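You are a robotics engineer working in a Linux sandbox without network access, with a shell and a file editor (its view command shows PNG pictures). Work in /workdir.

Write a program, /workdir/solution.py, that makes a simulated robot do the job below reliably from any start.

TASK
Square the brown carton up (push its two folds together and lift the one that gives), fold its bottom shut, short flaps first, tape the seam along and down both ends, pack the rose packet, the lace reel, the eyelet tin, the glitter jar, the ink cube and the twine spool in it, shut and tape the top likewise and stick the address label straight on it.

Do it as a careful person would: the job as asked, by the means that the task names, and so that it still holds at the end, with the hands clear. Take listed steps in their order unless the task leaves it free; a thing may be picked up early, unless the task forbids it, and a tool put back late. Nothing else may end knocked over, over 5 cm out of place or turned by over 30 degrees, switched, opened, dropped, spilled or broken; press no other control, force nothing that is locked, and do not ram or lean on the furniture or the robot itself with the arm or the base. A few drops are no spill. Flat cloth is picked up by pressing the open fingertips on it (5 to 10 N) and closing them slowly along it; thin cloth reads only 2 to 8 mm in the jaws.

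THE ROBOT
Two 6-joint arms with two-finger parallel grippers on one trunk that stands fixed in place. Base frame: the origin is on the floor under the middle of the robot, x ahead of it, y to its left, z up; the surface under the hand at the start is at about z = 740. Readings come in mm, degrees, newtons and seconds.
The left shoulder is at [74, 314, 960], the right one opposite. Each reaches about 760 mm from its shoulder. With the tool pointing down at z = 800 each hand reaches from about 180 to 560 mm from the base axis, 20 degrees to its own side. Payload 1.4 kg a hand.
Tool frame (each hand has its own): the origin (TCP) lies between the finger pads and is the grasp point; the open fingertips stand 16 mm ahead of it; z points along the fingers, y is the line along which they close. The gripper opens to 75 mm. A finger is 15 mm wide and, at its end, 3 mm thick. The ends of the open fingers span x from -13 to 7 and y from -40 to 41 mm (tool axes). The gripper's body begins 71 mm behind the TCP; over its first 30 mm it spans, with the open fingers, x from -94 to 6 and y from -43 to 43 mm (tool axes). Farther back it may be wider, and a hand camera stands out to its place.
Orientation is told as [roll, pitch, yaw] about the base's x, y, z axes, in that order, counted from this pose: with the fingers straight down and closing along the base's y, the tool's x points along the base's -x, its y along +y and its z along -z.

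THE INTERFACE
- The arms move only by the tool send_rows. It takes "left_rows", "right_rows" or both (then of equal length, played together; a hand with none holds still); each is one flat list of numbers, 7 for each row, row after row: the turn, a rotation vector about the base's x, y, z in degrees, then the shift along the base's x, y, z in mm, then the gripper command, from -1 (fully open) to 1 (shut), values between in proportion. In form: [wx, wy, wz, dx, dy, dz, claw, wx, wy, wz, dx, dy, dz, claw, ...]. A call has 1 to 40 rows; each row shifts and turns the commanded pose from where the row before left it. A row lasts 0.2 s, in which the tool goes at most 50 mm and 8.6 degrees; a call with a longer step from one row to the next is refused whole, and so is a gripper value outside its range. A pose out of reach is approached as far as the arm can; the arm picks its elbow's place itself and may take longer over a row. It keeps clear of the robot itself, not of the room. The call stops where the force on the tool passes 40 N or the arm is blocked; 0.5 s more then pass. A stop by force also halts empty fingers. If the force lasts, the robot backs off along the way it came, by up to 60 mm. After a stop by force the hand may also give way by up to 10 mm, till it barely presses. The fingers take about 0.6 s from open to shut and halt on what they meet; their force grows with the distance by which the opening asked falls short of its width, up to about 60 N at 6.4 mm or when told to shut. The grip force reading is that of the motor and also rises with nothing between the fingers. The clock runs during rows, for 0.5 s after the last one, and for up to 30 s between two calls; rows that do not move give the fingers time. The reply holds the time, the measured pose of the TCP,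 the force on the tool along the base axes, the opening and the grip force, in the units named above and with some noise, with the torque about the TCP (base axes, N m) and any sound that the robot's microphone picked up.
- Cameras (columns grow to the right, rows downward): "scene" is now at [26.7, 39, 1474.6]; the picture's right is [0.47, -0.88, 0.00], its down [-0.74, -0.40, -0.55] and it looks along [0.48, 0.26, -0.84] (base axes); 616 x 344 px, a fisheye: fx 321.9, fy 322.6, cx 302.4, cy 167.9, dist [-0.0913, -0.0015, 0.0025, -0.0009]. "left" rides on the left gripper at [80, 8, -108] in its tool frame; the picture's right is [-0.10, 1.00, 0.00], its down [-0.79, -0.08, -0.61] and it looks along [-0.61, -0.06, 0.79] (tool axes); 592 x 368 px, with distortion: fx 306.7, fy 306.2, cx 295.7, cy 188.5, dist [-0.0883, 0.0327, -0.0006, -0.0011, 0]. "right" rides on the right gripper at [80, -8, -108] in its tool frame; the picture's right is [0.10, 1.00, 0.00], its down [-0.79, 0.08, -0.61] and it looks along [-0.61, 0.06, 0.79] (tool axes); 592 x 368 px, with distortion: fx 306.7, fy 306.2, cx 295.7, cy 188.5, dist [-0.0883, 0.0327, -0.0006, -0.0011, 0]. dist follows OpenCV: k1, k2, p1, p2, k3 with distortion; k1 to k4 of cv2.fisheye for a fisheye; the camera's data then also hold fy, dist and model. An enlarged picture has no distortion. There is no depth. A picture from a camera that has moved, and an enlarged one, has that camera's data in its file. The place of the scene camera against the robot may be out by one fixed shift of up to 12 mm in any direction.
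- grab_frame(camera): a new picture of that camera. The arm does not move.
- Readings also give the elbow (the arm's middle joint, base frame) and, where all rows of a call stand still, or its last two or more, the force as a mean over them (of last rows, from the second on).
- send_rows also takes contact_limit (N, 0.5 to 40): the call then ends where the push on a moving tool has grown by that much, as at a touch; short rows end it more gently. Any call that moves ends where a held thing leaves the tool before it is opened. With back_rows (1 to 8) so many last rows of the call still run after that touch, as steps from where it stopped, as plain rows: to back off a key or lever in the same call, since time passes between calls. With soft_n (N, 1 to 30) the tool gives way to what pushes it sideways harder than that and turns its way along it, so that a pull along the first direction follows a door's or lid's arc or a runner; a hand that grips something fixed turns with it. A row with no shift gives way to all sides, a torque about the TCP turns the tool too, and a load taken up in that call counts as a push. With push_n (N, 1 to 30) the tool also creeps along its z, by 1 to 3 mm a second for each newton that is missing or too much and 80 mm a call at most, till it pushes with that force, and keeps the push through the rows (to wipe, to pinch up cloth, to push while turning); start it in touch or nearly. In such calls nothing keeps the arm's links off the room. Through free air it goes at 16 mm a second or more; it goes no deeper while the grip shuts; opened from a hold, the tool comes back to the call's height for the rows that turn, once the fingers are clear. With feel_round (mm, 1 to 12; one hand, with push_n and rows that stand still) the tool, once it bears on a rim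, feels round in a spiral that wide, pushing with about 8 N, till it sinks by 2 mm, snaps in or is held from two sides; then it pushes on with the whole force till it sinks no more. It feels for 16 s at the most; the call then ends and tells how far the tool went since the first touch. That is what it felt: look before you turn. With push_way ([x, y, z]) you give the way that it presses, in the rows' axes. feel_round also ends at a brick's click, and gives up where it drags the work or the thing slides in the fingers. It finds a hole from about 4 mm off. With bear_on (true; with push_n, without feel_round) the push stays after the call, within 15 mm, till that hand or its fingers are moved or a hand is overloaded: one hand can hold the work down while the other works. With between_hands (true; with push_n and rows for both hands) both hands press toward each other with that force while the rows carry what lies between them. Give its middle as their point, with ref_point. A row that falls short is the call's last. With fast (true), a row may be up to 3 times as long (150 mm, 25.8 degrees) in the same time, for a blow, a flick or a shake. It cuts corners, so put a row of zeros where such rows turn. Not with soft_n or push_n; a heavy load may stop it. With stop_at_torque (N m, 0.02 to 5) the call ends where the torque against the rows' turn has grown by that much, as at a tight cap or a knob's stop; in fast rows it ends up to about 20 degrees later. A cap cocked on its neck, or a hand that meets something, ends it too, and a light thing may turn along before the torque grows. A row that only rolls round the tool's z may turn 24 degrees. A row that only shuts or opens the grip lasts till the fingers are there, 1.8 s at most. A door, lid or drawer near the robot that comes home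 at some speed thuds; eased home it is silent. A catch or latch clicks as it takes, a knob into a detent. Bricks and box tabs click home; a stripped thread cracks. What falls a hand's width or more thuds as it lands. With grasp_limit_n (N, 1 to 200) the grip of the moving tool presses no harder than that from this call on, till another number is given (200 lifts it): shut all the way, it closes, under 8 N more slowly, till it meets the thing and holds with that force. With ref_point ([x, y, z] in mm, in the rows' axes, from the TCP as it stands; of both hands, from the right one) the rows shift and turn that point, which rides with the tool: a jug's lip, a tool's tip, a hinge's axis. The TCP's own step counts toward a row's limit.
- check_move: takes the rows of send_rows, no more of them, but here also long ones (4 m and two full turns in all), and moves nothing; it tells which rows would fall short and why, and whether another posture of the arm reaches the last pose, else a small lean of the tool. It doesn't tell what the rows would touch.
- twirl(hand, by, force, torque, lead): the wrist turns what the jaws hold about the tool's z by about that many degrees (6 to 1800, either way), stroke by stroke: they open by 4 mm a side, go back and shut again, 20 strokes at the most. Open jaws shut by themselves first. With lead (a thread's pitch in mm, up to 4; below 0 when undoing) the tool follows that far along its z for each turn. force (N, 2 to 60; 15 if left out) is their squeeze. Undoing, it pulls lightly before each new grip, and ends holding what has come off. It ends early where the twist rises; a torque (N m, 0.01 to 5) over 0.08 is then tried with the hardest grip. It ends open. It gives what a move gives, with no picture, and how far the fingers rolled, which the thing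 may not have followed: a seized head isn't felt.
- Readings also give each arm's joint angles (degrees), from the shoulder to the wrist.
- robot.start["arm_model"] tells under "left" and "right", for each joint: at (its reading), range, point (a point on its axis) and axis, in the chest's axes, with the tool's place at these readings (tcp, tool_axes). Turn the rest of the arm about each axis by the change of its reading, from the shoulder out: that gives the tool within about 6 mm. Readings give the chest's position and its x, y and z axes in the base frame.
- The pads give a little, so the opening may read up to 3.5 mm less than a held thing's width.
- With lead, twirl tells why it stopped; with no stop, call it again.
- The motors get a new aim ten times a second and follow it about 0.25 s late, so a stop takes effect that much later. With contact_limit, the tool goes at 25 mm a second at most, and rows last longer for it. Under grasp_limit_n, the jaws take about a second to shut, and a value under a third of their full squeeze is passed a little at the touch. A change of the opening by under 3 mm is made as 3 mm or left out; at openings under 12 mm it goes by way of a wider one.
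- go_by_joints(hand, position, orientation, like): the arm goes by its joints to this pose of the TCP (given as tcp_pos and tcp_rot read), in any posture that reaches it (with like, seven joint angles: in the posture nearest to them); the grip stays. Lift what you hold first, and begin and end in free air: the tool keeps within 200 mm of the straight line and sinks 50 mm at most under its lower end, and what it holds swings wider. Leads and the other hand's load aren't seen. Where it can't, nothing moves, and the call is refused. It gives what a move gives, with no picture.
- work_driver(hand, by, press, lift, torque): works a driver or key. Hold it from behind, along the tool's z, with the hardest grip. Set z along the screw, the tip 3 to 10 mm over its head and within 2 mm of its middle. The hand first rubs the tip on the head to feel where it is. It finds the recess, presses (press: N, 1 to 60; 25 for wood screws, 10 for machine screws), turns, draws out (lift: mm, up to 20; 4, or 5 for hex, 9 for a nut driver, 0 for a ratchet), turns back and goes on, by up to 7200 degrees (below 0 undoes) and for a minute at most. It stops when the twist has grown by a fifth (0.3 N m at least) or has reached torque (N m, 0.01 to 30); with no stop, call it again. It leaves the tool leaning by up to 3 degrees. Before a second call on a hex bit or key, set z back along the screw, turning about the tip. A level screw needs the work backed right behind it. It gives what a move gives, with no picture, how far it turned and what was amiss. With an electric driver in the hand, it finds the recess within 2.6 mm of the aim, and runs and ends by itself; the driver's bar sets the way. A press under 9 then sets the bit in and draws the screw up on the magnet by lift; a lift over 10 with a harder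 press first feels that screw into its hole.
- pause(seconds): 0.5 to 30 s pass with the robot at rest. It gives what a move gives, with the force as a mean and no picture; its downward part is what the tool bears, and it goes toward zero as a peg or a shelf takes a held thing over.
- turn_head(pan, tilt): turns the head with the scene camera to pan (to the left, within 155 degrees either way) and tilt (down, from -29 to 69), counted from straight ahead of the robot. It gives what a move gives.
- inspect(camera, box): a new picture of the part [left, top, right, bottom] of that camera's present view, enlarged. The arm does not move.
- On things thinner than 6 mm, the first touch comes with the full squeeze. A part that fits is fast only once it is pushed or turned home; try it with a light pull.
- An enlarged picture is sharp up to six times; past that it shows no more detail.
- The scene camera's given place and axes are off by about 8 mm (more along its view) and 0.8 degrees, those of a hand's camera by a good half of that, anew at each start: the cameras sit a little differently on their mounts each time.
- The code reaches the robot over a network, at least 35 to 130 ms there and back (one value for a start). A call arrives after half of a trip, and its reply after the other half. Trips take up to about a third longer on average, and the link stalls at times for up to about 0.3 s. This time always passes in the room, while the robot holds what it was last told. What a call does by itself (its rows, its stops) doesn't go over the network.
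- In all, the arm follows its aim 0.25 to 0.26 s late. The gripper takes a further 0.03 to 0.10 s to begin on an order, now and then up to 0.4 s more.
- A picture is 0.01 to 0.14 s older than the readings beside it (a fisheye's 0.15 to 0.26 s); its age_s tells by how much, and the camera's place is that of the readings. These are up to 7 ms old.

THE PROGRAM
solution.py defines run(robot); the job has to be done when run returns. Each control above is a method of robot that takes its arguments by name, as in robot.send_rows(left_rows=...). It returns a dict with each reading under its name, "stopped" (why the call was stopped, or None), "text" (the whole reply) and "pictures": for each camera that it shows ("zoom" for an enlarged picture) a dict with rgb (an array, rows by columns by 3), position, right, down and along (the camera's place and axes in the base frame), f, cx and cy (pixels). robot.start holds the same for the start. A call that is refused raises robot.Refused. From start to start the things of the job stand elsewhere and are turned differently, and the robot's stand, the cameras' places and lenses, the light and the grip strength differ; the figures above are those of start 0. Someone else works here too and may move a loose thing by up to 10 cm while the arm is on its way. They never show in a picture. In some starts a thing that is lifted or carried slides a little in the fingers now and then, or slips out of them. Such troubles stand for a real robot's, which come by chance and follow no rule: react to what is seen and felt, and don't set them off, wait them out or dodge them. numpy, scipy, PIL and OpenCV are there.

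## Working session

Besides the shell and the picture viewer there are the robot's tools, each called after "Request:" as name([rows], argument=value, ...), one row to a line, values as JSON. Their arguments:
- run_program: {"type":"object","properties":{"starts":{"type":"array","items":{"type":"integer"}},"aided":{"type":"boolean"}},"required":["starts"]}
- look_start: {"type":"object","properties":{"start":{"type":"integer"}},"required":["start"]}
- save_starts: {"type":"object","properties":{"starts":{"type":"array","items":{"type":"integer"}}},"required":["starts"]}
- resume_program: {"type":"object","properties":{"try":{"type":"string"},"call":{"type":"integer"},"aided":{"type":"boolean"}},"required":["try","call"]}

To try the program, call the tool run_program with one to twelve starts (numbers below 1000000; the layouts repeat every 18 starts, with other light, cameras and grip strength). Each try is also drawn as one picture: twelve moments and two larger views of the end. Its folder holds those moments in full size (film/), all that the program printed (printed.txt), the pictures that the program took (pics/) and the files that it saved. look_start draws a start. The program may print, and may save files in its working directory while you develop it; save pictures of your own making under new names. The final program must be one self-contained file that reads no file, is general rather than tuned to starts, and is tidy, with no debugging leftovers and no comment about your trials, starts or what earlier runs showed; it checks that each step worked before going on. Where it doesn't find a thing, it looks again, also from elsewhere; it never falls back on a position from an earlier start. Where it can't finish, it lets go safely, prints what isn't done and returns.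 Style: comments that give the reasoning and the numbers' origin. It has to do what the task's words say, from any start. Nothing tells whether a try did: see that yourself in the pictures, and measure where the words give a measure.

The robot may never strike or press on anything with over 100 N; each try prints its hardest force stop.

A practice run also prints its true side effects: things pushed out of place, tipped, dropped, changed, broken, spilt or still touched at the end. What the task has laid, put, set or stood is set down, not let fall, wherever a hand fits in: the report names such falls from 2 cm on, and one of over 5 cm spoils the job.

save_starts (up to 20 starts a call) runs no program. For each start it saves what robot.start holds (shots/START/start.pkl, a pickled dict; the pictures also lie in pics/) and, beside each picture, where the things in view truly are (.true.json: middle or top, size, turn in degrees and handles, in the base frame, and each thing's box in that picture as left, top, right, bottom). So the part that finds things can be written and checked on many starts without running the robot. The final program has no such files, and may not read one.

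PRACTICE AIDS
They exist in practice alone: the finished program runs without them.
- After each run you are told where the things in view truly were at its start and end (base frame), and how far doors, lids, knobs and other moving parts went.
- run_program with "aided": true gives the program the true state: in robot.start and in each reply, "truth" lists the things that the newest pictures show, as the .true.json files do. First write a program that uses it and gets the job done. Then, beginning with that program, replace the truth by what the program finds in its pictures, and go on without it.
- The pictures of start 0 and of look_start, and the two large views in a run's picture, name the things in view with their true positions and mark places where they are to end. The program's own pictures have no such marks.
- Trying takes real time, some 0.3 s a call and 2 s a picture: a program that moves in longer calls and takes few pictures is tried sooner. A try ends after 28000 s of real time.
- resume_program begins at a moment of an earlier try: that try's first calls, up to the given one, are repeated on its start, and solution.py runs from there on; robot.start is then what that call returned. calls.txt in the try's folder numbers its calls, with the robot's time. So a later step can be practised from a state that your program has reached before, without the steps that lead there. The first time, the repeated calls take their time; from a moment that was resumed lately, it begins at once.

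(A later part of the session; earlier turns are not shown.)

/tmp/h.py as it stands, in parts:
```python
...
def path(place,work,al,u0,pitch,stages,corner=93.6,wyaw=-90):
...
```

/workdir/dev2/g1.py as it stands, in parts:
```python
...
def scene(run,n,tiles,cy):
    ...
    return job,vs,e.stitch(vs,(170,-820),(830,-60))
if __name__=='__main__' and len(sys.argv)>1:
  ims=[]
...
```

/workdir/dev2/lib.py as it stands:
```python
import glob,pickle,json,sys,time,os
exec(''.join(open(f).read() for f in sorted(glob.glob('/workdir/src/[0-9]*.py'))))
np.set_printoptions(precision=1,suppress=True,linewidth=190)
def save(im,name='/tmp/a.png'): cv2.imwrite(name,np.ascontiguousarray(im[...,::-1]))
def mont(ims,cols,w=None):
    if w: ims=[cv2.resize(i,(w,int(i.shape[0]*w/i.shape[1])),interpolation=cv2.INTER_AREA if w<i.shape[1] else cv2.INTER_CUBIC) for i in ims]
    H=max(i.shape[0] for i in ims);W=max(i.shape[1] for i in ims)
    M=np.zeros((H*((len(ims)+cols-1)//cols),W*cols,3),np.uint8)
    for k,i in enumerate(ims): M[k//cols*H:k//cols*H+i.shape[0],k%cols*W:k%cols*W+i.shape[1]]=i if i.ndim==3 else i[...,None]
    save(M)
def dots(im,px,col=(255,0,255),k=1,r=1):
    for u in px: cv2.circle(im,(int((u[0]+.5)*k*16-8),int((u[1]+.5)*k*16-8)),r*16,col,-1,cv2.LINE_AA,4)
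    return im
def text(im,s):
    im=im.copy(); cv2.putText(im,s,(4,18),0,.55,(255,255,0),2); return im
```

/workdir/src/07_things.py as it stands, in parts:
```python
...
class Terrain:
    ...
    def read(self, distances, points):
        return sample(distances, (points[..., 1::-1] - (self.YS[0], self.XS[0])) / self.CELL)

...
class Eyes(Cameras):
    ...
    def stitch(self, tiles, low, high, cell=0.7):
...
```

```bash
cd /workdir; cat src/12_tape.py; cat src/15_job.py; nproc; cat dev2/g2.py
```

```text
# --------------------------------------------------------------------------------- taping

GUN_BALLS = vec((-45, 0, 0, 18), (0, 0, 0, 18), (55, 30, 0, 30), (127, 28, 0, 56), (185, -15, 0, 38), (228, -22, 0, 36))
REEL_ALONG = 127
ON_WALL = LENGTH / 2 + BOARD + ROLLER_RADIUS
RIPS = 17                             # tape leaves its roll audibly every 20 mm: 3 times on each end, 11 or 12 on top


class GunGrip:
    """How the right hand holds the gun: `along` its handle or past that by its reel, leaning toward the roller.

    It comes from above while the gun lies `rolled` over at a `slope`; for reach it may be `askew` round the handle.
    """

    def __init__(self, along, lean, camera_side, rolled=0, slope=None, askew=0):
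        self.camera_side, self.rolled, self.slope, self.askew = camera_side, rolled, slope, askew
        self.by_reel = along == REEL_ALONG                      # across hub and plate, at the centre of gravity
        self.axes = turn(EX, -rolled) @ tool_axes(vec(sin(lean), 0, -cos(lean)), camera_side * EX)
        self.tip = vec(along, 14 * self.by_reel, 0) + TIP_AHEAD * self.axes[:, 2]
        self.width = 55 if self.by_reel else 30 if rolled % 180 else 22
        self.opening = min(self.width + 34, FULL_OPEN)

    def laying(self):
        """The same hold for laying the gun down.  One that lay rolled over is turned so far that it
        topples onto its plate, or from its back onto its reel; the lower finger has little room then."""
        other = copy.copy(self)
        other.askew, other.slope = 0, None
        other.rolled = -45 if self.by_reel else {0: 0, 90: 30, 180: 257, -90: -25}[self.rolled]
        if self.rolled and not self.by_reel:
            other.opening = 46                                  # the handle's diagonal is 38
        return other

    def at(self, origin, axes, borne=1):
        aim = Aim(origin + axes @ self.tip, axes @ self.axes)
        return aim.pushing(borne * GUN_WEIGHT * EZ, origin + axes @ GUN_MIDDLE)

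    def lying(self, place, lift=0, borne=0):
        origin, axes = Gun.resting(place, self.rolled, self.slope)
        return self.at(origin + (lift + 4 * bool(self.rolled % 90)) * EZ, axes @ turn(EX, self.askew), borne)

    def nearing(self, place, distance):
        """On the way to the gun: above its handle, or back along the fingers, which go deep over the reel."""
        return self.lying(place).back(distance + 30) if self.by_reel else self.lying(place, distance)

    def rolling(self, roller, axes, force=ZERO):
        return self.at(roller - axes @ ROLLER, axes).pushing(force, roller)

    def gun_in(self, pose):
        """The gun's origin and axes, given the hand's pose."""
        axes = pose.axes @ self.axes.T
        return pose.tip - axes @ self.tip, axes

    def cargo(self):
        return np.c_[(GUN_BALLS[:, :3] - self.tip) @ self.axes, GUN_BALLS[:, 3]]


# Taping needs the camera toward the roller, and for that the gun has to lie turned to the left.
# As it lies at first it takes another grip, more upright the nearer it is to the base plate.
TAPING_GRIP = GunGrip(40, 22, 1)
CARRYING_GRIPS = [GunGrip(30, lean, -1) for lean in (25, 12, 0, -10, 35)]


class Taping(Folding):
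    """Handles the tape gun.  It is drawn toward the robot, nose down."""

    gun_home = gun_rest = None        # where it belongs, and where it waits between the seams
    reel_as_taken = None
    passes, taped = 0, False          # over the seam in hand, and whether the last one sounded right
    rolling = 9                       # N on the roller; tape takes hold from about 6 N

    def gun_ease(self, grip, *places, spare=2):
        """Room for a grip on the gun.  A few mm too little can be borne, but a want of reach cannot."""
        aims = [grip.lying(place, *at) for place in places for at in ((), (90,), (45, 1))]
        aims += [aims[0].back(45), aims[1].back(45)] if grip.rolled % 90 else []
        aims += [grip.nearing(place, 90) for place in places if grip.by_reel]
        reach = min(self.right.solve(aim.tip, aim.axes)[1] for aim in aims)
        return min(self.fits(self.right, aims, grip.opening, [self.gun.name]), 10 * (reach - spare))

    def carrying_grip(self, *places):
        return max(CARRYING_GRIPS, key=lambda grip: min(12, self.gun_ease(grip, *places)))

    def room_for_gun(self, place):
        terrain, radii = self.rig.terrain, GUN_BALLS[:, 3]
        centres = place(0, 0, TABLE + 10) + GUN_BALLS[:, :3] @ place.axes.T
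        return min((terrain.distance(centres) - radii).min(),
                   (self.rig.obstacles["feeder"][0].distance(centres) - radii).min(),
                   (norm((centres - self.work)[:, :2]) - radii).min() - 150,                   # the turning carton
                   terrain.read(terrain.to_edge, centres[3:]).min() - 25)

    def choose_gun_rest(self):
        """A free place beside the work where both grips reach the gun."""
        grips, rated = (self.carrying_grip(self.gun.place), TAPING_GRIP), []
        for x, y, yaw in grid(np.arange(250, 400, 15), np.arange(-500, -360, 15), (55, 65, 75)).reshape(-1, 3):
            place = Place(vec(x, y, 0), yaw)
            room = self.room_for_gun(place)
            if room > 3:
                rated.append((min(room, 15, *(self.gun_ease(grip, place) for grip in grips))
                              - norm(place.centre - vec(300, -410, 0)) / 50 - abs(yaw - 65) / 10, place))
        rating, place = max(rated, key=lambda pair: pair[0], default=(-9, None))
        if rating < -2:
            raise Trouble("there is no room to lay the tape gun ready")
        return place

    def see_gun(self):
        gun = self.gun
        if not gun.fallen and not gun.rolled:
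            with contextlib.suppress(Trouble):
                return self.look_for(gun)
        self.rig.park()
        view = self.eyes.survey((170, -820), (1050, 60))        # a raised handle shows far behind its place
        gun.rolled, gun.slope, place = self.eyes.find_fallen_gun(view, gun, self.carton.plates())
        self.note(gun, place)
        if not gun.rolled:
            self.look_for(gun)

    def plan_gun_move(self, goal):
        """A grip and a place: the goal itself, or for a gun that lies badly a stage on the way there."""
        gun, arm = self.gun, self.right
        grip = self.carrying_grip(gun.place, goal)
        if not gun.rolled and self.gun_ease(grip, gun.place, goal) > -3:
            return grip, goal

        def ease(grip):
            aim = grip.lying(gun.place)
            centres, radii = arm.balls(arm.solve(aim.tip, aim.axes)[0], grip.opening)
            handle, reel, nose, _ = gun.blocks()
            flattest, in_the_way = (65, (handle, nose)) if grip.by_reel else (52, (reel,))      # flatter, the hand meets the table
            if -aim.axes[2, 2] < cos(flattest) or any((part.distance(centres) - radii).min() < -8 for part in in_the_way):
                return -np.inf
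            return self.gun_ease(grip, gun.place)

        places = [Place(vec(x, y, 0), yaw) for x, y, yaw in
                  grid(np.arange(260, 540, 35), np.arange(-580, -220, 40), np.arange(-175, 180, 20)).reshape(-1, 3)]
        places.sort(key=lambda place: np.dot(place.off(self.gun_rest), (1, 2)))
        by_reel = [(REEL_ALONG, 0)] if gun.rolled == -90 else []
        by_handle = list(itertools.product((25, 0, -25), (0, 12, -12, 24, -24)))
        # Obstacles are reckoned generously and the hand feels its way, so a tight fit is worth a last try.
        for holds, tightest in (by_reel, -2), (by_handle, -2), (by_reel, -6), (by_reel, -12):
            grips = {}
            for (along, askew), side, lean in itertools.product(holds, (-1, 1), (25, 12, 0, 38, -12, -25, 50, 62, -38, -50)):
                grip = GunGrip(along, lean, side, gun.rolled, gun.slope, askew)
                clears_palm = grip.by_reel or (along + 62) * sin(lean) < 56
                if (side, lean) not in grips and clears_palm and ease(grip) > tightest:
                    grips[side, lean] = grip
            for least, place in itertools.product((30, 5), places if grips else ()):
                if self.room_for_gun(place) > least:            # a gun that topples needs room
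                    for grip in grips.values():
                        if self.gun_ease(grip.laying(), place) > 0:
                            return grip, place
        raise Trouble("the tape gun lies where the hand gets no hold on it")

    def take_gun(self, grip):
        rig, arm, gun = self.rig, self.right, self.gun
        for _ in range(3):
            # The fingers hide the gun from the hand's camera unless the hand stands off to that side.
            lookout = grip.lying(gun.place, 135).shifted(70 * grip.camera_side * gun.place.u + 20 * gun.place.v)
            if gun.rolled or arm.room(lookout) < 0:
                rig.travel(arm, grip.nearing(gun.place, 90), grip.opening)
                break
            rig.travel(arm, lookout, FULL_OPEN)
            if self.still_there(arm, gun):
                break
        if not gun.rolled and self.gun_ease(grip, gun.place, spare=-0.5) < -5:
            raise Trouble("the tape gun has been moved out of this grip's reach")
        self.gun_home = self.gun_home or gun.place
        arm.jaws = grip.opening
        rig.move(arm, grip.nearing(gun.place, 80), grip.nearing(gun.place, 40), step=20)
        rig.settle(arm, within=1)
        rig.move(arm, grip.lying(gun.place), **(dict(contact_limit=20) if gun.rolled else {}))
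        rig.settle(arm, within=1.5)
        if grip.askew:                                          # the jaws roll it straight, and that lifts it
            rig.grip(arm, 0, GENTLE)
            rig.shift(arm, 12 * EZ, step=4)
        if abs(rig.grip(arm, 0) - grip.width) > 4 + abs(grip.askew) / 3:
            raise Trouble("the fingers missed the tape gun's handle")
        self.reel_as_taken = self.reel_in_hand()
        rig.move(arm, grip.lying(gun.place, 15 if grip.askew else 3, 1), grip.lying(gun.place, 60, 1), step=8, rest=1)
        arm.take(gun, grip.cargo(), functools.partial(self.lay_gun, grip, gun.place))
        rig.obstacles[gun.name] = []

    def reel_in_hand(self):
        """How many pixels the reel's red hub reaches down into the hand's picture; about 3 to a mm."""
        view = self.eyes.take(self.right)
        return (self.eyes.likeness(view, view.rgb[:80, 170:330], GLARING_RED) > 0.5).sum(0).mean()

    def lay_gun(self, grip, place):
        rig, arm = self.rig, self.right
        rig.travel(arm, grip.lying(place, 60, 1))
        rig.move(arm, grip.lying(place, 30, 1))
        rig.settle(arm, within=1.5)
        # It meets the table early if it has slid in the fingers.
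        rig.move(arm, grip.lying(place, 0, 1), grip.lying(place), step=4, may_stop=True, contact_limit=20)
        rig.grip(arm, grip.opening)
        arm.release()
        self.gun.rolled, self.gun.slope = grip.rolled, grip.slope
        self.note(self.gun, place)
        if grip.rolled % 90:
            rig.leave(arm, -arm.aim.axes[:, 2], 110)
        rig.leave(arm, EZ, 90)

    def bring_gun(self, goal):
        for _ in range(6):
            self.see_gun()
            distance, twist = self.gun.place.off(goal)
            if distance < 18 and twist < 8 and not self.gun.rolled:
                return
            grip, place = self.plan_gun_move(goal)
            self.take_gun(grip)
            self.lay_gun(grip.laying(), place)
        raise Trouble("the tape gun does not come to lie where it is wanted")

    def return_gun(self):
        self.bring_gun(self.gun_home)

    def tape_shut(self, centre):
        """Folds the long flaps and tapes them; False if both jam on the short ones."""
        if not self.gun_home:
            self.see_gun()
            self.gun_rest = self.choose_gun_rest()
        self.bring_gun(self.gun_rest)
        if not self.taped:
            if not self.shut_longs(centre):
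                return False
            self.take_gun(TAPING_GRIP)
            self.passes += 1
            self.taped = self.tape_seam() >= RIPS or self.passes > 1
            self.lay_gun(TAPING_GRIP, self.gun_rest)
        self.see_carton()
        taped, self.taped = self.taped and self.taped_share() > 0.9, False
        if not taped:
            self.rolling = max(self.rolling, 12)
            raise Trouble("the tape did not take hold all the way")
        self.passes = 0
        return True

    def shut_longs(self, centre):
        folded = self.see_longs()
        if max(folded.values()) < 30:
            self.crease_longs()
            folded = self.see_longs()
        if max(folded.values()) < 30:
            return False
        for _ in range(3 if min(folded.values()) > 30 else 0):
            distance, twist = self.seam().off(Place(centre, 0))
            if distance < 25 and twist < 8 and self.right.room(TAPING_GRIP.rolling(*self.roller_at(ON_WALL + 16, -54, 75))) > 5:
                break
            self.slide_to(Place(centre, -0.5 * self.seam().yaw))     # the fingertips slip by a third of their turn
        self.hold_shut(folded)
        return True

    def taped_share(self):
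        """On how much of the upper seam the scene camera sees tape, which is yellower than the flaps."""
        place = self.seam()
        points = place.centre + grid(np.arange(-108, 109, 9), (-8, 8, -60, 60), [self.carton.top])[:, :, 0] @ place.axes.T
        view = self.eyes.take(around=[place(u, v, self.carton.top) for u in (-140, 140) for v in (-110, 110)])
        yellow = self.eyes.hues(view, sample(view.rgb, view.pixels(points)))[..., 1]
        return np.mean(yellow[:, :2].min(1) - np.median(yellow[:, 2:]) > 0.17)

    def hold_down(self, v):
        """Sets the shut left hand on the carton's top, `v` to the left of the seam."""
        rig, place = self.rig, self.seam()
        aim = Aim(place(-40, v, self.carton.top + 3), leaning(-place.v, 46, -place.u))
        rig.move(self.left, aim.shifted(20 * EZ), aim.shifted(6 * EZ), step=10)
        rig.bear(self.left, aim, -20 * EZ)
        return self.left.aim

    def roller_at(self, u, z, slope):
        """The roller's middle, `z` above the seam, and the axes of the gun with its handle raised by `slope`."""
        place = self.seam()
        return place(u, 0, self.carton.top + z), place.axes @ turn(EY, slope) @ turn(EX, 90)

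    def tape_seam(self):
        """Up the far wall, along the top and down the near wall; tells how many rips were heard."""
        rig, left, right, place, grip = self.rig, self.left, self.right, self.seam(), TAPING_GRIP
        drift = np.zeros((2, 3))      # a shift and a turn that keep the roller on its track
        before = rig.heard("rip")

        def roll(u, z, slope, push=ZERO, step=4):
            roller, axes = self.roller_at(u, z, slope)
            rig.follow({right: [grip.rolling(roller + drift[0], spin(drift[1]) @ axes, push)],
                        left: [hold.pushing(-0.7 * at_height(push, 0))]}, step=step)
            origin, axes = grip.gun_in(right.pose)
            missing = roller - origin - axes @ ROLLER
            if right.width < 15:
                raise Trouble("the tape gun slipped out of the fingers")
            if norm(missing) > 25:                              # it keeps within 10 mm
                raise Trouble("the tape gun's roller does not find the carton where it should be")
            drift[0] = np.clip(drift[0] + 0.5 * (missing - push * (missing @ push) / (push @ push + 1e-9)), -12, 12)
            drift[1] = np.clip(drift[1] + 0.5 * np.degrees(np.cross(axes[:, 2], -place.v)), -5, 5)
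            self.rolled(grip, u, z, slope, (round(push @ place.u), round(push[2])), drift.ravel())
            return -missing[2]

        def press(way, due, *stops):
            """Rolls a stretch, and once more and harder if the rips that are due have not come."""
            while True:
                for stop in stops:
                    roll(*stop, self.rolling * way)
                if rig.heard("rip") - before >= due or self.rolling >= 15:
                    return
                self.rolling += 3

        def along_top(*pairs):
            for pair in pairs:
                press(-EZ, 3 + (114 - pair[-1]) // 20, *[(u, ROLLER_RADIUS, np.interp(u, (-108, 60), (40, 70))) for u in pair])

        hold = left.aim.pushing(-6 * EZ)
        roller, axes = self.roller_at(120, 40, 60)
        rig.travel(right, grip.rolling(roller - 130 * place.v, axes))
        way_in = (135, 36, 60), (162, 10, 63), (157, -25, 71), (152, -54, 75)
        for stop in way_in:
            roll(*stop, step=15)
        slid = self.reel_in_hand() - self.reel_as_taken
        self.mark("slid%.1f" % slid)
        if abs(slid) > 6:                                       # another light makes up to 3
            for stop in way_in[-2::-1]:
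                roll(*stop, step=15)
            raise Trouble("the tape gun has slid in the fingers")
        roll(ON_WALL, -54, 75, -3 * place.u)
        for due, heights in enumerate(((-54,), (-46, -37, -28), (-21, -14)), 1):
            press(-place.u, due, *[(ON_WALL, z, 75) for z in heights])
        # The end walls jut out under the flaps, and a roller that cuts a corner gets caught there.
        roll(ON_WALL, -12, 74, -place.u)
        roll(ON_WALL + 3, 18, 68, step=6)
        roll(106, 20, 68, step=6)
        roll(106, ROLLER_RADIUS, 70, -4 * EZ)
        along_top((104, 90), (76, 62))
        self.mark("half")
        # The tape holds the flaps now, and the left hand makes way.
        rig.lift_off(left, 20 * EZ + 12 * place.v)
        left.jaws = 0
        rig.shift(left, 50 * place.v)
        hold = self.hold_down(60)
        along_top(*np.linspace(48, -108, 12).reshape(-1, 2))
        # Pressed on within 8 mm of the top, the roller climbs back over the edge; so the top is felt.
        level = roll(-112, ROLLER_RADIUS, 40, -EZ)
        rig.lift_off(left, 20 * EZ)
        hold = self.hold_down(12)                               # held aside, the carton would turn away
        roll(-ON_WALL - 4, 14, 40, step=6)
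        roll(-ON_WALL - 10, level - 16, 40, step=6)
        roll(-ON_WALL, level - 15, 40, 3 * place.u)
        for due, heights in enumerate(((-16,), (-24, -34), (-43, -52)), RIPS - 2):
            press(place.u, due, *[(-ON_WALL, level + z, 42) for z in heights])
        self.mark("near")
        rips = rig.heard("rip") - before
        for slope in (48, 54, 60):                              # this brings the blade down on the tape
            roll(-ON_WALL, level - 49, slope, 5 * place.u)
        for u, z in ((-150, -50), (-165, -20), (-165, 40)):
            roll(u, z, 62, step=8)
        rig.lift_off(left, 60 * EZ + 60 * place.v)
        self.mark("taped")
        return rips

    def rolled(self, *a):
        pass


# -------------------------------------------------------------------------------- the job

class Job(Labelling):
    """Puts the steps in order.  Each begins with a look, so it can be tried again."""

    def shut_and_tape(self, centre):
        for deepest in (158, 163, 166):
            self.attempt(self.bring, 90, self.carton.place.centre)
            self.attempt(self.fold_shorts, deepest)
            self.attempt(self.bring, 180, centre)
            if self.attempt(self.tape_shut, centre, tries=5):
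                return
        raise Trouble("the long flaps jam on the short ones")

    def steps(self):
        attempt = self.attempt
        return [("finding the things", lambda: (attempt(self.calibrate), attempt(self.survey))),
                ("making room", lambda: attempt(self.make_room)),
                ("squaring the carton up", lambda: attempt(self.erect, tries=4)),
                ("shutting and taping the bottom", lambda: self.shut_and_tape(self.work)),
                ("turning the carton over", lambda: attempt(self.turn_over)),
                *[(f"packing the {name}", functools.partial(attempt, self.pack, item))
                  for name in PLACES for item in self.items if item.name == name],
                # Farther left, the gun gets down the near end of the carton, which is lower now.
                ("shutting and taping the top", lambda: self.shut_and_tape(vec(WORK_X + 12, 28, 0))),
                ("putting the tape gun back", lambda: attempt(self.return_gun, tries=5)),
                ("sticking the label on", lambda: attempt(self.stick_label))]


def run(robot):
    job = Job(robot)
    steps = job.steps()
    try:
        while steps:
            steps[0][1]()
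            steps.pop(0)
        job.rig.park()
        print("The carton is packed, taped and labelled.")
    except (Trouble, robot.Refused, ValueError) as trouble:
        print(f"Giving up: {trouble}.  Not done: {', '.join(name for name, _ in steps)}.")
2
exec(open('/workdir/dev2/g1.py').read().split("if __name__")[0])
ims=[]
for r in (-45,-25): h,a=Gun.settled(r,None); print(r,h,np.degrees(np.arcsin(-a[2,0])))
for n,t,cy,label,ref in ((204,range(387,391),-19,(590,-330,-90),'111_start114'),(206,range(409,413),-51,(657,-388,-104),'111_start116')):
    job,vs,view=scene(113,n,t,cy); view=job.eyes.stitch(vs,(170,-820),(1050,60)); t0=time.time()
    rolled,slope,p=job.eyes.find_fallen_gun(view,job.gun,job.carton.plates())
    print('%.0f s'%(time.time()-t0),rolled,slope,p.centre,p.yaw,[(round(float(s),2),r) for s,_,r in job.eyes.found])
    o,a=Gun.resting(p,rolled,slope); im=np.ascontiguousarray(view.rgb.astype(np.uint8)); pts,parts=Gun.body()
    ims.append(dots(im,view.pixels(o+pts[::37]@a.T)))
    j,D=loadjob(f'/workdir/runs/{ref}/k_bottom.pkl',n); print('feeder',j.feeder().centre,'rest',j.gun_rest.centre,j.gun_rest.yaw,'work',j.work)
    j.note_carton(job.carton); j.gun.rolled,j.gun.slope=rolled,slope; j.note(j.gun,p)
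    for a in j.rig.arms: a.reading=PARKED.copy(); a.aim=Aim(*a.chain(PARKED)[:2]); a.release()
    t0=time.time()
    try:
        g,pl=j.plan_gun_move(j.gun_rest); aim=g.lying(p); print('%.0f s'%(time.time()-t0),g.by_reel,g.camera_side,g.askew,aim.tip,aim.axes[:,2]*100,j.gun_ease(g,p),'->',pl.centre,pl.yaw,j.gun_ease(g.laying(),pl))
    except Trouble as x:
        print(x)
        for side in (-1,1):
          for lean in (50,38,25,12,0,-12,-25,-38):
            g=GunGrip(127,lean,side,rolled,slope); A=[g.lying(p),g.lying(p,90),g.nearing(p,90)]; print(side,lean,[round(j.right.room(x)) for x in A],[j.rig.gaps(j.right,j.right.solve(x.tip,x.axes)[0],75,TABLE-8,['tape gun']).round().min() for x in A])
mont(ims,2,900)
```

```bash
cd /workdir; for n in 245 237 219 255 223 263; do echo "== $n"; cut -c1-260 runs/114_start$n/out.txt | head -50; ls runs/114_start$n/pics | grep zoom.png | tr '\n' ' '; ls runs/114_start$n/*.png; done
```

```text
== 245
 ok calibrate 69 t131
 ok survey 77 t131
 seen 0 None [ 384.5 -394.     0. ] 24  16 s
 seen 0 None [ 384.5 -394.     0. ] 24  15 s
 plan reel False side -1 askew 0 z [ 38.5  17.5 -90.6] ease 25 -> [ 295. -470.    0.] 65.0
  still tape gun True score 0.68 off 1 0
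 took 21.8 87
 seen 0 None [ 294.5 -470.     0. ] 65  11 s
 ok bring_gun 95 t193
  still tape gun True score 0.74 off 1 0
 took 21.8 103
DROP 0.62 [ 409.2 -337.7  997.4] t217
PRINT At 231 s: the tape gun is not to be seen.
 line 2448, in bring_gun  line 3075, in see_gun  line 2356, in see_gun  line 1291, in find_fallen_gun
  @ trouble 120 t231 [443.0, 57.0, 742.0] -103.0 0
PRINT At 261 s: the tape gun is not to be seen.
 line 2448, in bring_gun  line 3075, in see_gun  line 2356, in see_gun  line 1291, in find_fallen_gun
  @ trouble 131 t261 [443.0, 57.0, 742.0] -103.0 0
  File "solution.py", line 3075, in see_gun
  File "solution.py", line 2356, in see_gun
  File "solution.py", line 1291, in find_fallen_gun
<run_path>.Trouble: the tape gun is not to be seen
  @ fail 133 t291 [443.0, 57.0, 742.0] -103.0 0
006_zoom.png 007_zoom.png 087_zoom.png 088_zoom.png 089_zoom.png 090_zoom.png 091_zoom.png 092_zoom.png 093_zoom.png 094_zoom.png 096_zoom.png 098_zoom.png 117_zoom.png 136_zoom.png 137_zoom.png 138_zoom.png 139_zoom.png 140_zoom.png 141_zoom.png 142_zoom.png 143_zoom.png 144_zoom.png 147_zoom.png 148_zoom.png 149_zoom.png 150_zoom.png 151_zoom.png 152_zoom.png 153_zoom.png 154_zoom.png 155_zoom.png runs/114_start245/film.png
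runs/114_start245/m120_trouble.png
runs/114_start245/m131_trouble.png
runs/114_start245/m133_fail.png
== 237
 ok calibrate 69 t147
 ok survey 77 t147
 seen 0 None [ 428.5 -468.5    0. ] 24  15 s
 seen 0 None [ 428.5 -468.5    0. ] 24  17 s
 plan reel False side -1 askew 0 z [ 38.6  17.2 -90.6] ease 25 -> [ 295. -470.    0.] 65.0
  still tape gun True score 0.65 off 3 0
 took 21.8 87
 seen 0 None [ 297.5 -462.5    0. ] 63  16 s
 ok bring_gun 95 t209
  still tape gun True score 0.74 off 5 2
 took 21.8 103
DROP 0.53 [ 396.5 -348.1  971.3] t232
 seen 90 None [ 572. -373.    0.] 142 [0.34, 0.56, 0.21, 0.5, 0.43, 0.4, 0.33, 0.34] 86 s
  true seen 120 t247
 plan reel False side 1 askew -24 z [ 33.   24.6 -91.1] ease 1 -> [ 365. -540.    0.] 65.0
 took 32.8 133
  look took 134 lag [  2.5  -3.2 -19.1] w 32.8 [499.0, -328.0, 811.0] [[568.0, -393.0, 819.0]] 140.0 110
PRINT At 312 s: the tape gun is not to be seen.
 line 2448, in bring_gun  line 3075, in see_gun  line 2356, in see_gun  line 1291, in find_fallen_gun
  @ trouble 152 t312
PRINT At 340 s: the tape gun is not to be seen.
 line 2448, in bring_gun  line 3075, in see_gun  line 2356, in see_gun  line 1291, in find_fallen_gun
  @ trouble 163 t340
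  File "solution.py", line 3075, in see_gun
  File "solution.py", line 2356, in see_gun
  File "solution.py", line 1291, in find_fallen_gun
<run_path>.Trouble: the tape gun is not to be seen
  @ fail 165 t367
006_zoom.png 007_zoom.png 088_zoom.png 089_zoom.png 090_zoom.png 091_zoom.png 092_zoom.png 093_zoom.png 094_zoom.png 095_zoom.png 096_zoom.png 098_zoom.png 117_zoom.png 136_zoom.png 137_zoom.png 138_zoom.png 139_zoom.png 140_zoom.png 141_zoom.png 142_zoom.png 143_zoom.png 144_zoom.png 170_zoom.png 171_zoom.png 172_zoom.png 173_zoom.png 174_zoom.png 175_zoom.png 176_zoom.png 177_zoom.png 178_zoom.png 181_zoom.png 182_zoom.png 183_zoom.png 184_zoom.png 185_zoom.png 186_zoom.png 187_zoom.png 188_zoom.png 189_zoom.png runs/114_start237/film.png
runs/114_start237/h134_took.png
runs/114_start237/m120_seen.png
runs/114_start237/m152_trouble.png
runs/114_start237/m163_trouble.png
runs/114_start237/m165_fail.png
== 219
 ok calibrate 69 t140
 ok survey 77 t140
 seen 0 None [ 428.  -467.5    0. ] 24  26 s
 seen 0 None [ 428.  -467.5    0. ] 24  11 s
 plan reel False side -1 askew 0 z [ 38.7  17.  -90.6] ease 25 -> [ 295. -470.    0.] 65.0
  still tape gun True score 0.66 off 3 0
 took 21.8 91
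 seen 0 None [ 299.  -464.5    0. ] 64  11 s
 ok bring_gun 98 t203
  still tape gun True score 0.74 off 4 2
 took 21.8 107
DROP 0.65 [ 416.9 -326.1 1009.4] t227
 seen 180 None [ 510. -468.    0.] 166 [0.35, 0.21, 0.57, 0.16, 0.25, 0.22, 0.21, 0.37] 90 s
  true seen 125 t242 [424.0, -437.0, 767.0] 163.0 176 [[508.0, -480.0, 761.0]]
 plan reel False side 1 askew 0 z [ 20.2  -4.9 -97.8] ease 23 -> [ 330. -340.    0.] -35.0
 took 21.8 134
  look took 135 lag [ 0.9 -0.8 -2.6] w 21.8 [422.0, -440.0, 825.0] [[508.0, -479.0, 819.0]] 166.0 176
   ! stopped 140 stopped in row 3 (right hand): the arm was blocked (hand on something outside); the commanded pose i
   ! stopped 142 stopped in row 8 (right hand): the held thing left the tool; the commanded pose is now the measured 
PRINT At 302 s: the right arm was stopped on its way.
 line 2448, in bring_gun  line 3075, in see_gun  line 2354, in see_gun  line 598, in park  line 589, in travel
  @ trouble 143 t302 [488.0, -2.0, 744.0] -80.0 1 | r [0. 0. 0.] F[-0.  2. -0.] w45.8
PRINT At 313 s: the tape gun is not to be seen.
 line 2448, in bring_gun  line 3075, in see_gun  line 2356, in see_gun  line 1291, in find_fallen_gun
  @ trouble 157 t313 [488.0, -2.0, 744.0] -80.0 1
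  File "solution.py", line 3075, in see_gun
  File "solution.py", line 2356, in see_gun
  File "solution.py", line 1291, in find_fallen_gun
<run_path>.Trouble: the tape gun is not to be seen
  @ fail 159 t340 [488.0, -2.0, 744.0] -80.0 1
006_zoom.png 007_zoom.png 089_zoom.png 090_zoom.png 091_zoom.png 092_zoom.png 093_zoom.png 094_zoom.png 095_zoom.png 096_zoom.png 097_zoom.png 099_zoom.png 121_zoom.png 142_zoom.png 143_zoom.png 144_zoom.png 145_zoom.png 146_zoom.png 147_zoom.png 148_zoom.png 149_zoom.png 150_zoom.png 176_zoom.png 177_zoom.png 178_zoom.png 179_zoom.png 180_zoom.png 181_zoom.png 182_zoom.png 183_zoom.png 184_zoom.png runs/114_start219/film.png
runs/114_start219/h135_took.png
runs/114_start219/m125_seen.png
runs/114_start219/m143_trouble.png
runs/114_start219/m157_trouble.png
runs/114_start219/m159_fail.png
== 255
 ok calibrate 69 t132
 ok survey 77 t132
 seen 0 None [ 429.5 -466.5    0. ] 24  17 s
 seen 0 None [ 429.5 -466.5    0. ] 24  15 s
 plan reel False side -1 askew 0 z [ 38.5  17.3 -90.6] ease 25 -> [ 295. -470.    0.] 65.0
  still tape gun True score 0.63 off 4 1
 took 21.8 87
 seen 0 None [ 298.  -461.5    0. ] 64  17 s
 ok bring_gun 95 t194
  still tape gun True score 0.77 off 5 2
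 took 21.8 103
DROP 0.73 [ 411.  -298.2  972.1] t218
 seen 180 None [ 492. -373.    0.] 178 [0.36, 0.28, 0.59, 0.16, 0.25, 0.23, 0.2, 0.32] 85 s
  true seen 120 t233 [400.0, -361.0, 767.0] 174.0 176 [[491.0, -388.0, 761.0]]
 plan reel False side 1 askew 0 z [ 20.8  -0.5 -97.8] ease 23 -> [ 330. -340.    0.] -35.0
 took 21.8 126
  look took 127 lag [ 0.5  0.  -1.2] w 21.8 [399.0, -362.0, 825.0] [[491.0, -384.0, 819.0]] 177.0 176
   ! stopped 133 stopped in row 2 (right hand): the arm was blocked (hand on something outside); the commanded pose i
   ! stopped 135 stopped in row 11 (right hand): the held thing left the tool; the commanded pose is now the measured
PRINT At 290 s: the right arm was stopped on its way.
 line 2448, in bring_gun  line 3075, in see_gun  line 2354, in see_gun  line 598, in park  line 589, in travel
  @ trouble 136 t290 [482.0, 0.0, 742.0] -72.0 0 | r [0. 0. 0.] F[ 1. -1. -2.] w45.6
PRINT At 300 s: the tape gun is not to be seen.
 line 2448, in bring_gun  line 3075, in see_gun  line 2356, in see_gun  line 1291, in find_fallen_gun
  @ trouble 150 t300 [482.0, 0.0, 742.0] -72.0 0
  File "solution.py", line 3075, in see_gun
  File "solution.py", line 2356, in see_gun
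  File "solution.py", line 1291, in find_fallen_gun
<run_path>.Trouble: the tape gun is not to be seen
  @ fail 152 t327 [482.0, 0.0, 742.0] -72.0 0
006_zoom.png 007_zoom.png 089_zoom.png 090_zoom.png 091_zoom.png 092_zoom.png 093_zoom.png 094_zoom.png 095_zoom.png 096_zoom.png 097_zoom.png 099_zoom.png 118_zoom.png 137_zoom.png 138_zoom.png 139_zoom.png 140_zoom.png 141_zoom.png 142_zoom.png 143_zoom.png 144_zoom.png 145_zoom.png 168_zoom.png 169_zoom.png 170_zoom.png 171_zoom.png 172_zoom.png 173_zoom.png 174_zoom.png 175_zoom.png 176_zoom.png runs/114_start255/film.png
runs/114_start255/h127_took.png
runs/114_start255/m120_seen.png
runs/114_start255/m136_trouble.png
runs/114_start255/m150_trouble.png
runs/114_start255/m152_fail.png
== 223
 ok calibrate 69 t129
 ok survey 77 t129
 seen 0 None [ 258.  -452.5    0. ] 4  15 s
 seen 0 None [ 257.5 -452.5    0. ] 4  16 s
 plan reel False side -1 askew 0 z [   0.    0. -100.] ease 19 -> [ 295. -470.    0.] 65.0
  still tape gun True score 0.76 off 5 0
 took 21.8 88
PRINT At 191 s: the tape gun is not to be seen.
 line 2448, in bring_gun  line 3075, in see_gun  line 2356, in see_gun  line 1291, in find_fallen_gun
  @ trouble 114 t191 [348.0, 33.0, 746.0] -103.0 2
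PRINT At 249 s: the tape gun is not to be seen.
 line 2448, in bring_gun  line 3075, in see_gun  line 2356, in see_gun  line 1291, in find_fallen_gun
  @ trouble 134 t249 [348.0, 33.0, 746.0] -103.0 2
PRINT At 304 s: the tape gun is not to be seen.
 line 2448, in bring_gun  line 3075, in see_gun  line 2356, in see_gun  line 1291, in find_fallen_gun
  @ trouble 154 t304 [348.0, 33.0, 746.0] -103.0 2
  File "solution.py", line 3075, in see_gun
  File "solution.py", line 2356, in see_gun
  File "solution.py", line 1291, in find_fallen_gun
<run_path>.Trouble: the tape gun is not to be seen
  @ fail 156 t360 [348.0, 33.0, 746.0] -103.0 2
006_zoom.png 007_zoom.png 087_zoom.png 088_zoom.png 089_zoom.png 090_zoom.png 091_zoom.png 092_zoom.png 093_zoom.png 094_zoom.png 095_zoom.png 097_zoom.png 117_zoom.png 118_zoom.png 120_zoom.png 121_zoom.png 122_zoom.png 123_zoom.png 124_zoom.png 125_zoom.png 126_zoom.png 127_zoom.png 129_zoom.png 130_zoom.png 131_zoom.png 132_zoom.png 133_zoom.png 134_zoom.png 135_zoom.png 136_zoom.png 139_zoom.png 140_zoom.png 141_zoom.png 142_zoom.png 143_zoom.png 144_zoom.png 145_zoom.png 146_zoom.png 147_zoom.png 148_zoom.png 150_zoom.png 151_zoom.png 152_zoom.png 153_zoom.png 154_zoom.png 155_zoom.png 156_zoom.png 157_zoom.png 160_zoom.png 161_zoom.png 162_zoom.png 163_zoom.png 164_zoom.png 165_zoom.png 166_zoom.png 167_zoom.png 168_zoom.png 169_zoom.png 171_zoom.png 172_zoom.png 173_zoom.png 174_zoom.png 175_zoom.png 176_zoom.png 177_zoom.png 178_zoom.png runs/114_start223/film.png
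runs/114_start223/m114_trouble.png
runs/114_start223/m134_trouble.png
runs/114_start223/m154_trouble.png
runs/114_start223/m156_fail.png
== 263
 ok calibrate 69 t123
 ok survey 77 t123
 seen 0 None [ 384.5 -392.5    0. ] 25  16 s
 seen 0 None [ 384.5 -392.5    0. ] 25  20 s
 plan reel False side -1 askew 0 z [ 38.4  17.6 -90.6] ease 25 -> [ 295. -470.    0.] 65.0
  still tape gun True score 0.67 off 0 0
 took 21.8 88
 seen 0 None [ 294. -467.    0.] 65  16 s
 ok bring_gun 96 t182
  still tape gun True score 0.73 off 4 0
 took 21.8 104
DROP 0.52 [ 393.1 -354.1  967.2] t205
 seen -90 -21 [ 542. -387.    0.] 152 [0.35, 0.45, 0.2, 0.47, 0.39, 0.32, 0.27, 0.28] 90 s
  true seen 121 t219 [459.0, -348.0, 789.0] 151.0 90 [[541.0, -393.0, 772.0]]
 plan reel False side 1 askew 12 z [ 18.7 -28.5 -94. ] ease 27 -> [ 505. -460.    0.] 145.0
 took 33.8 130
  look took 131 lag [ 1.9  0.9 -2.5] w 33.8 [454.0, -353.0, 839.0] [[539.0, -394.0, 827.0]] 152.0 80
 seen 0 None [ 505.5 -369.     0. ] 167 [0.58, 0.26, 0.1, 0.18, 0.19, 0.21, 0.18, 0.19] 92 s
  true seen 150 t283 [411.0, -371.0, 769.0] 166.0 0 [[506.0, -376.0, 769.0]]
 plan reel False side 1 askew 0 z [   0.    0. -100.] ease 17 -> [ 295. -500.    0.] 65.0
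  still tape gun True score 0.73 off 2 0
 took 21.8 162
 seen 0 None [ 290.5 -502.5    0. ] 64  9 s
 plan reel False side -1 askew 0 z [  9.   18.7 -97.8] ease 19 -> [ 295. -470.    0.] 65.0
  still tape gun True score 0.72 off 4 0
 took 21.8 178
 seen 0 None [ 291.5 -466.5    0. ] 64  14 s
 ok bring_gun 186 t378
RECOVERED t378 real 556
real 556
006_zoom.png 007_zoom.png 088_zoom.png 089_zoom.png 090_zoom.png 091_zoom.png 092_zoom.png 093_zoom.png 094_zoom.png 095_zoom.png 096_zoom.png 098_zoom.png 118_zoom.png 137_zoom.png 138_zoom.png 139_zoom.png 140_zoom.png 141_zoom.png 142_zoom.png 143_zoom.png 144_zoom.png 145_zoom.png 167_zoom.png 168_zoom.png 169_zoom.png 170_zoom.png 171_zoom.png 172_zoom.png 173_zoom.png 174_zoom.png 175_zoom.png 176_zoom.png 199_zoom.png 217_zoom.png runs/114_start263/film.png
runs/114_start263/h131_took.png
runs/114_start263/m121_seen.png
runs/114_start263/m150_seen.png
```

```bash
cd /workdir; cat > dev2/g4.py <<'E'
exec(open('/workdir/dev2/g1.py').read().split("if __name__")[0])
CASES={'245':(114,245,range(136,145)),'237a':(114,237,range(136,145)),'237b':(114,237,range(170,179)),'219a':(114,219,range(142,151)),'219b':(114,219,range(176,185)),
 '255b':(114,255,range(168,177)),'223':(114,223,range(120,128)),'263a':(114,263,range(137,146)),'263b':(114,263,range(167,176)),'204':(113,204,range(387,391)),'206':(113,206,range(409,413))}
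def case(k):
    run,n,t=CASES[k]; t=[f'{i:03d}' for i in t if os.path.exists(f'/workdir/runs/{run}_start{n}/pics/{i:03d}_zoom.png')]
    job,vs,view=scene(run,n,t,-19); return job,job.eyes.stitch(vs,(170,-820),(1050,60))
if __name__=='__main__':
    ims=[]
    for k in CASES:
        job,view=case(k); im=np.ascontiguousarray(view.rgb.astype(np.uint8))[0:1000,100:1200].copy()
        cv2.putText(im,k,(20,60),0,2,(255,0,0),4); ims.append(im)
    mont(ims[:9],3,620)
E
cat dev2/off.py | head -40; time python3 dev2/g4.py
```

```text
exec(open('/workdir/dev2/lib.py').read())
_src=open('/workdir/dev2/spy.py').read().replace("_out = open('out.txt', 'w')","_out=sys.stdout"); exec(_src)
def load(path,n=0):
    class R: start=pickle.load(open(f'/workdir/shots/{n%18}/start.pkl','rb'))
    rig=Rig(R); eyes=(Eyes if 'Eyes' in globals() else Cameras)(rig)
    D=thaw(pickle.load(open(path,'rb')),{'left':rig.left,'right':rig.right,'@rig':rig,'@eyes':eyes,'@spy':R})
    return rig,eyes,D
def ring(place):
    o,n=flat_outline(); return place.centre+((o+n*25)*[1,1,0]+TABLE*EZ)@place.axes.T
NAMES=['rose packet','lace reel','eyelet tin','glitter jar','ink cube','twine spool']
def truth_map(t,place):
    "maps true xy/yaw into my frame, given the carton in both"
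    d=place.yaw-t['yaw']; return lambda o,key='centre': Place(place.centre+turn(EZ,d)@(at_height(np.ravel(o[key]),0)-at_height(t['centre'],0)),o.get('yaw',0)+d)
def loadjob(path,n=0,cls=None):
    class R: start=pickle.load(open(f'/workdir/shots/{n%18}/start.pkl','rb'))
    job=(cls or globals().get('Job') or Setup)(R); D=restore(job,pickle.load(open(path,'rb'))); return job,D
real	1m18.142s
user	1m11.289s
sys	0m8.642s
```

```bash
cd /workdir; grep -n "def mont" -A8 dev2/lib.py
```

```text
5:def mont(ims,cols,w=None):
6-    if w: ims=[cv2.resize(i,(w,int(i.shape[0]*w/i.shape[1])),interpolation=cv2.INTER_AREA if w<i.shape[1] else cv2.INTER_CUBIC) for i in ims]
7-    H=max(i.shape[0] for i in ims);W=max(i.shape[1] for i in ims)
8-    M=np.zeros((H*((len(ims)+cols-1)//cols),W*cols,3),np.uint8)
9-    for k,i in enumerate(ims): M[k//cols*H:k//cols*H+i.shape[0],k%cols*W:k%cols*W+i.shape[1]]=i if i.ndim==3 else i[...,None]
10-    save(M)
11-def dots(im,px,col=(255,0,255),k=1,r=1):
12-    for u in px: cv2.circle(im,(int((u[0]+.5)*k*16-8),int((u[1]+.5)*k*16-8)),r*16,col,-1,cv2.LINE_AA,4)
13-    return im
```

```bash
cd /workdir; head -5 dev2/lib.py; ls -t *.png dev2/*.png /tmp/*.png 2>/dev/null | head -3
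```

```text
import glob,pickle,json,sys,time,os
exec(''.join(open(f).read() for f in sorted(glob.glob('/workdir/src/[0-9]*.py'))))
np.set_printoptions(precision=1,suppress=True,linewidth=190)
def save(im,name='/tmp/a.png'): cv2.imwrite(name,np.ascontiguousarray(im[...,::-1]))
def mont(ims,cols,w=None):
/tmp/a.png
/tmp/f4.png
/tmp/f3.png
```

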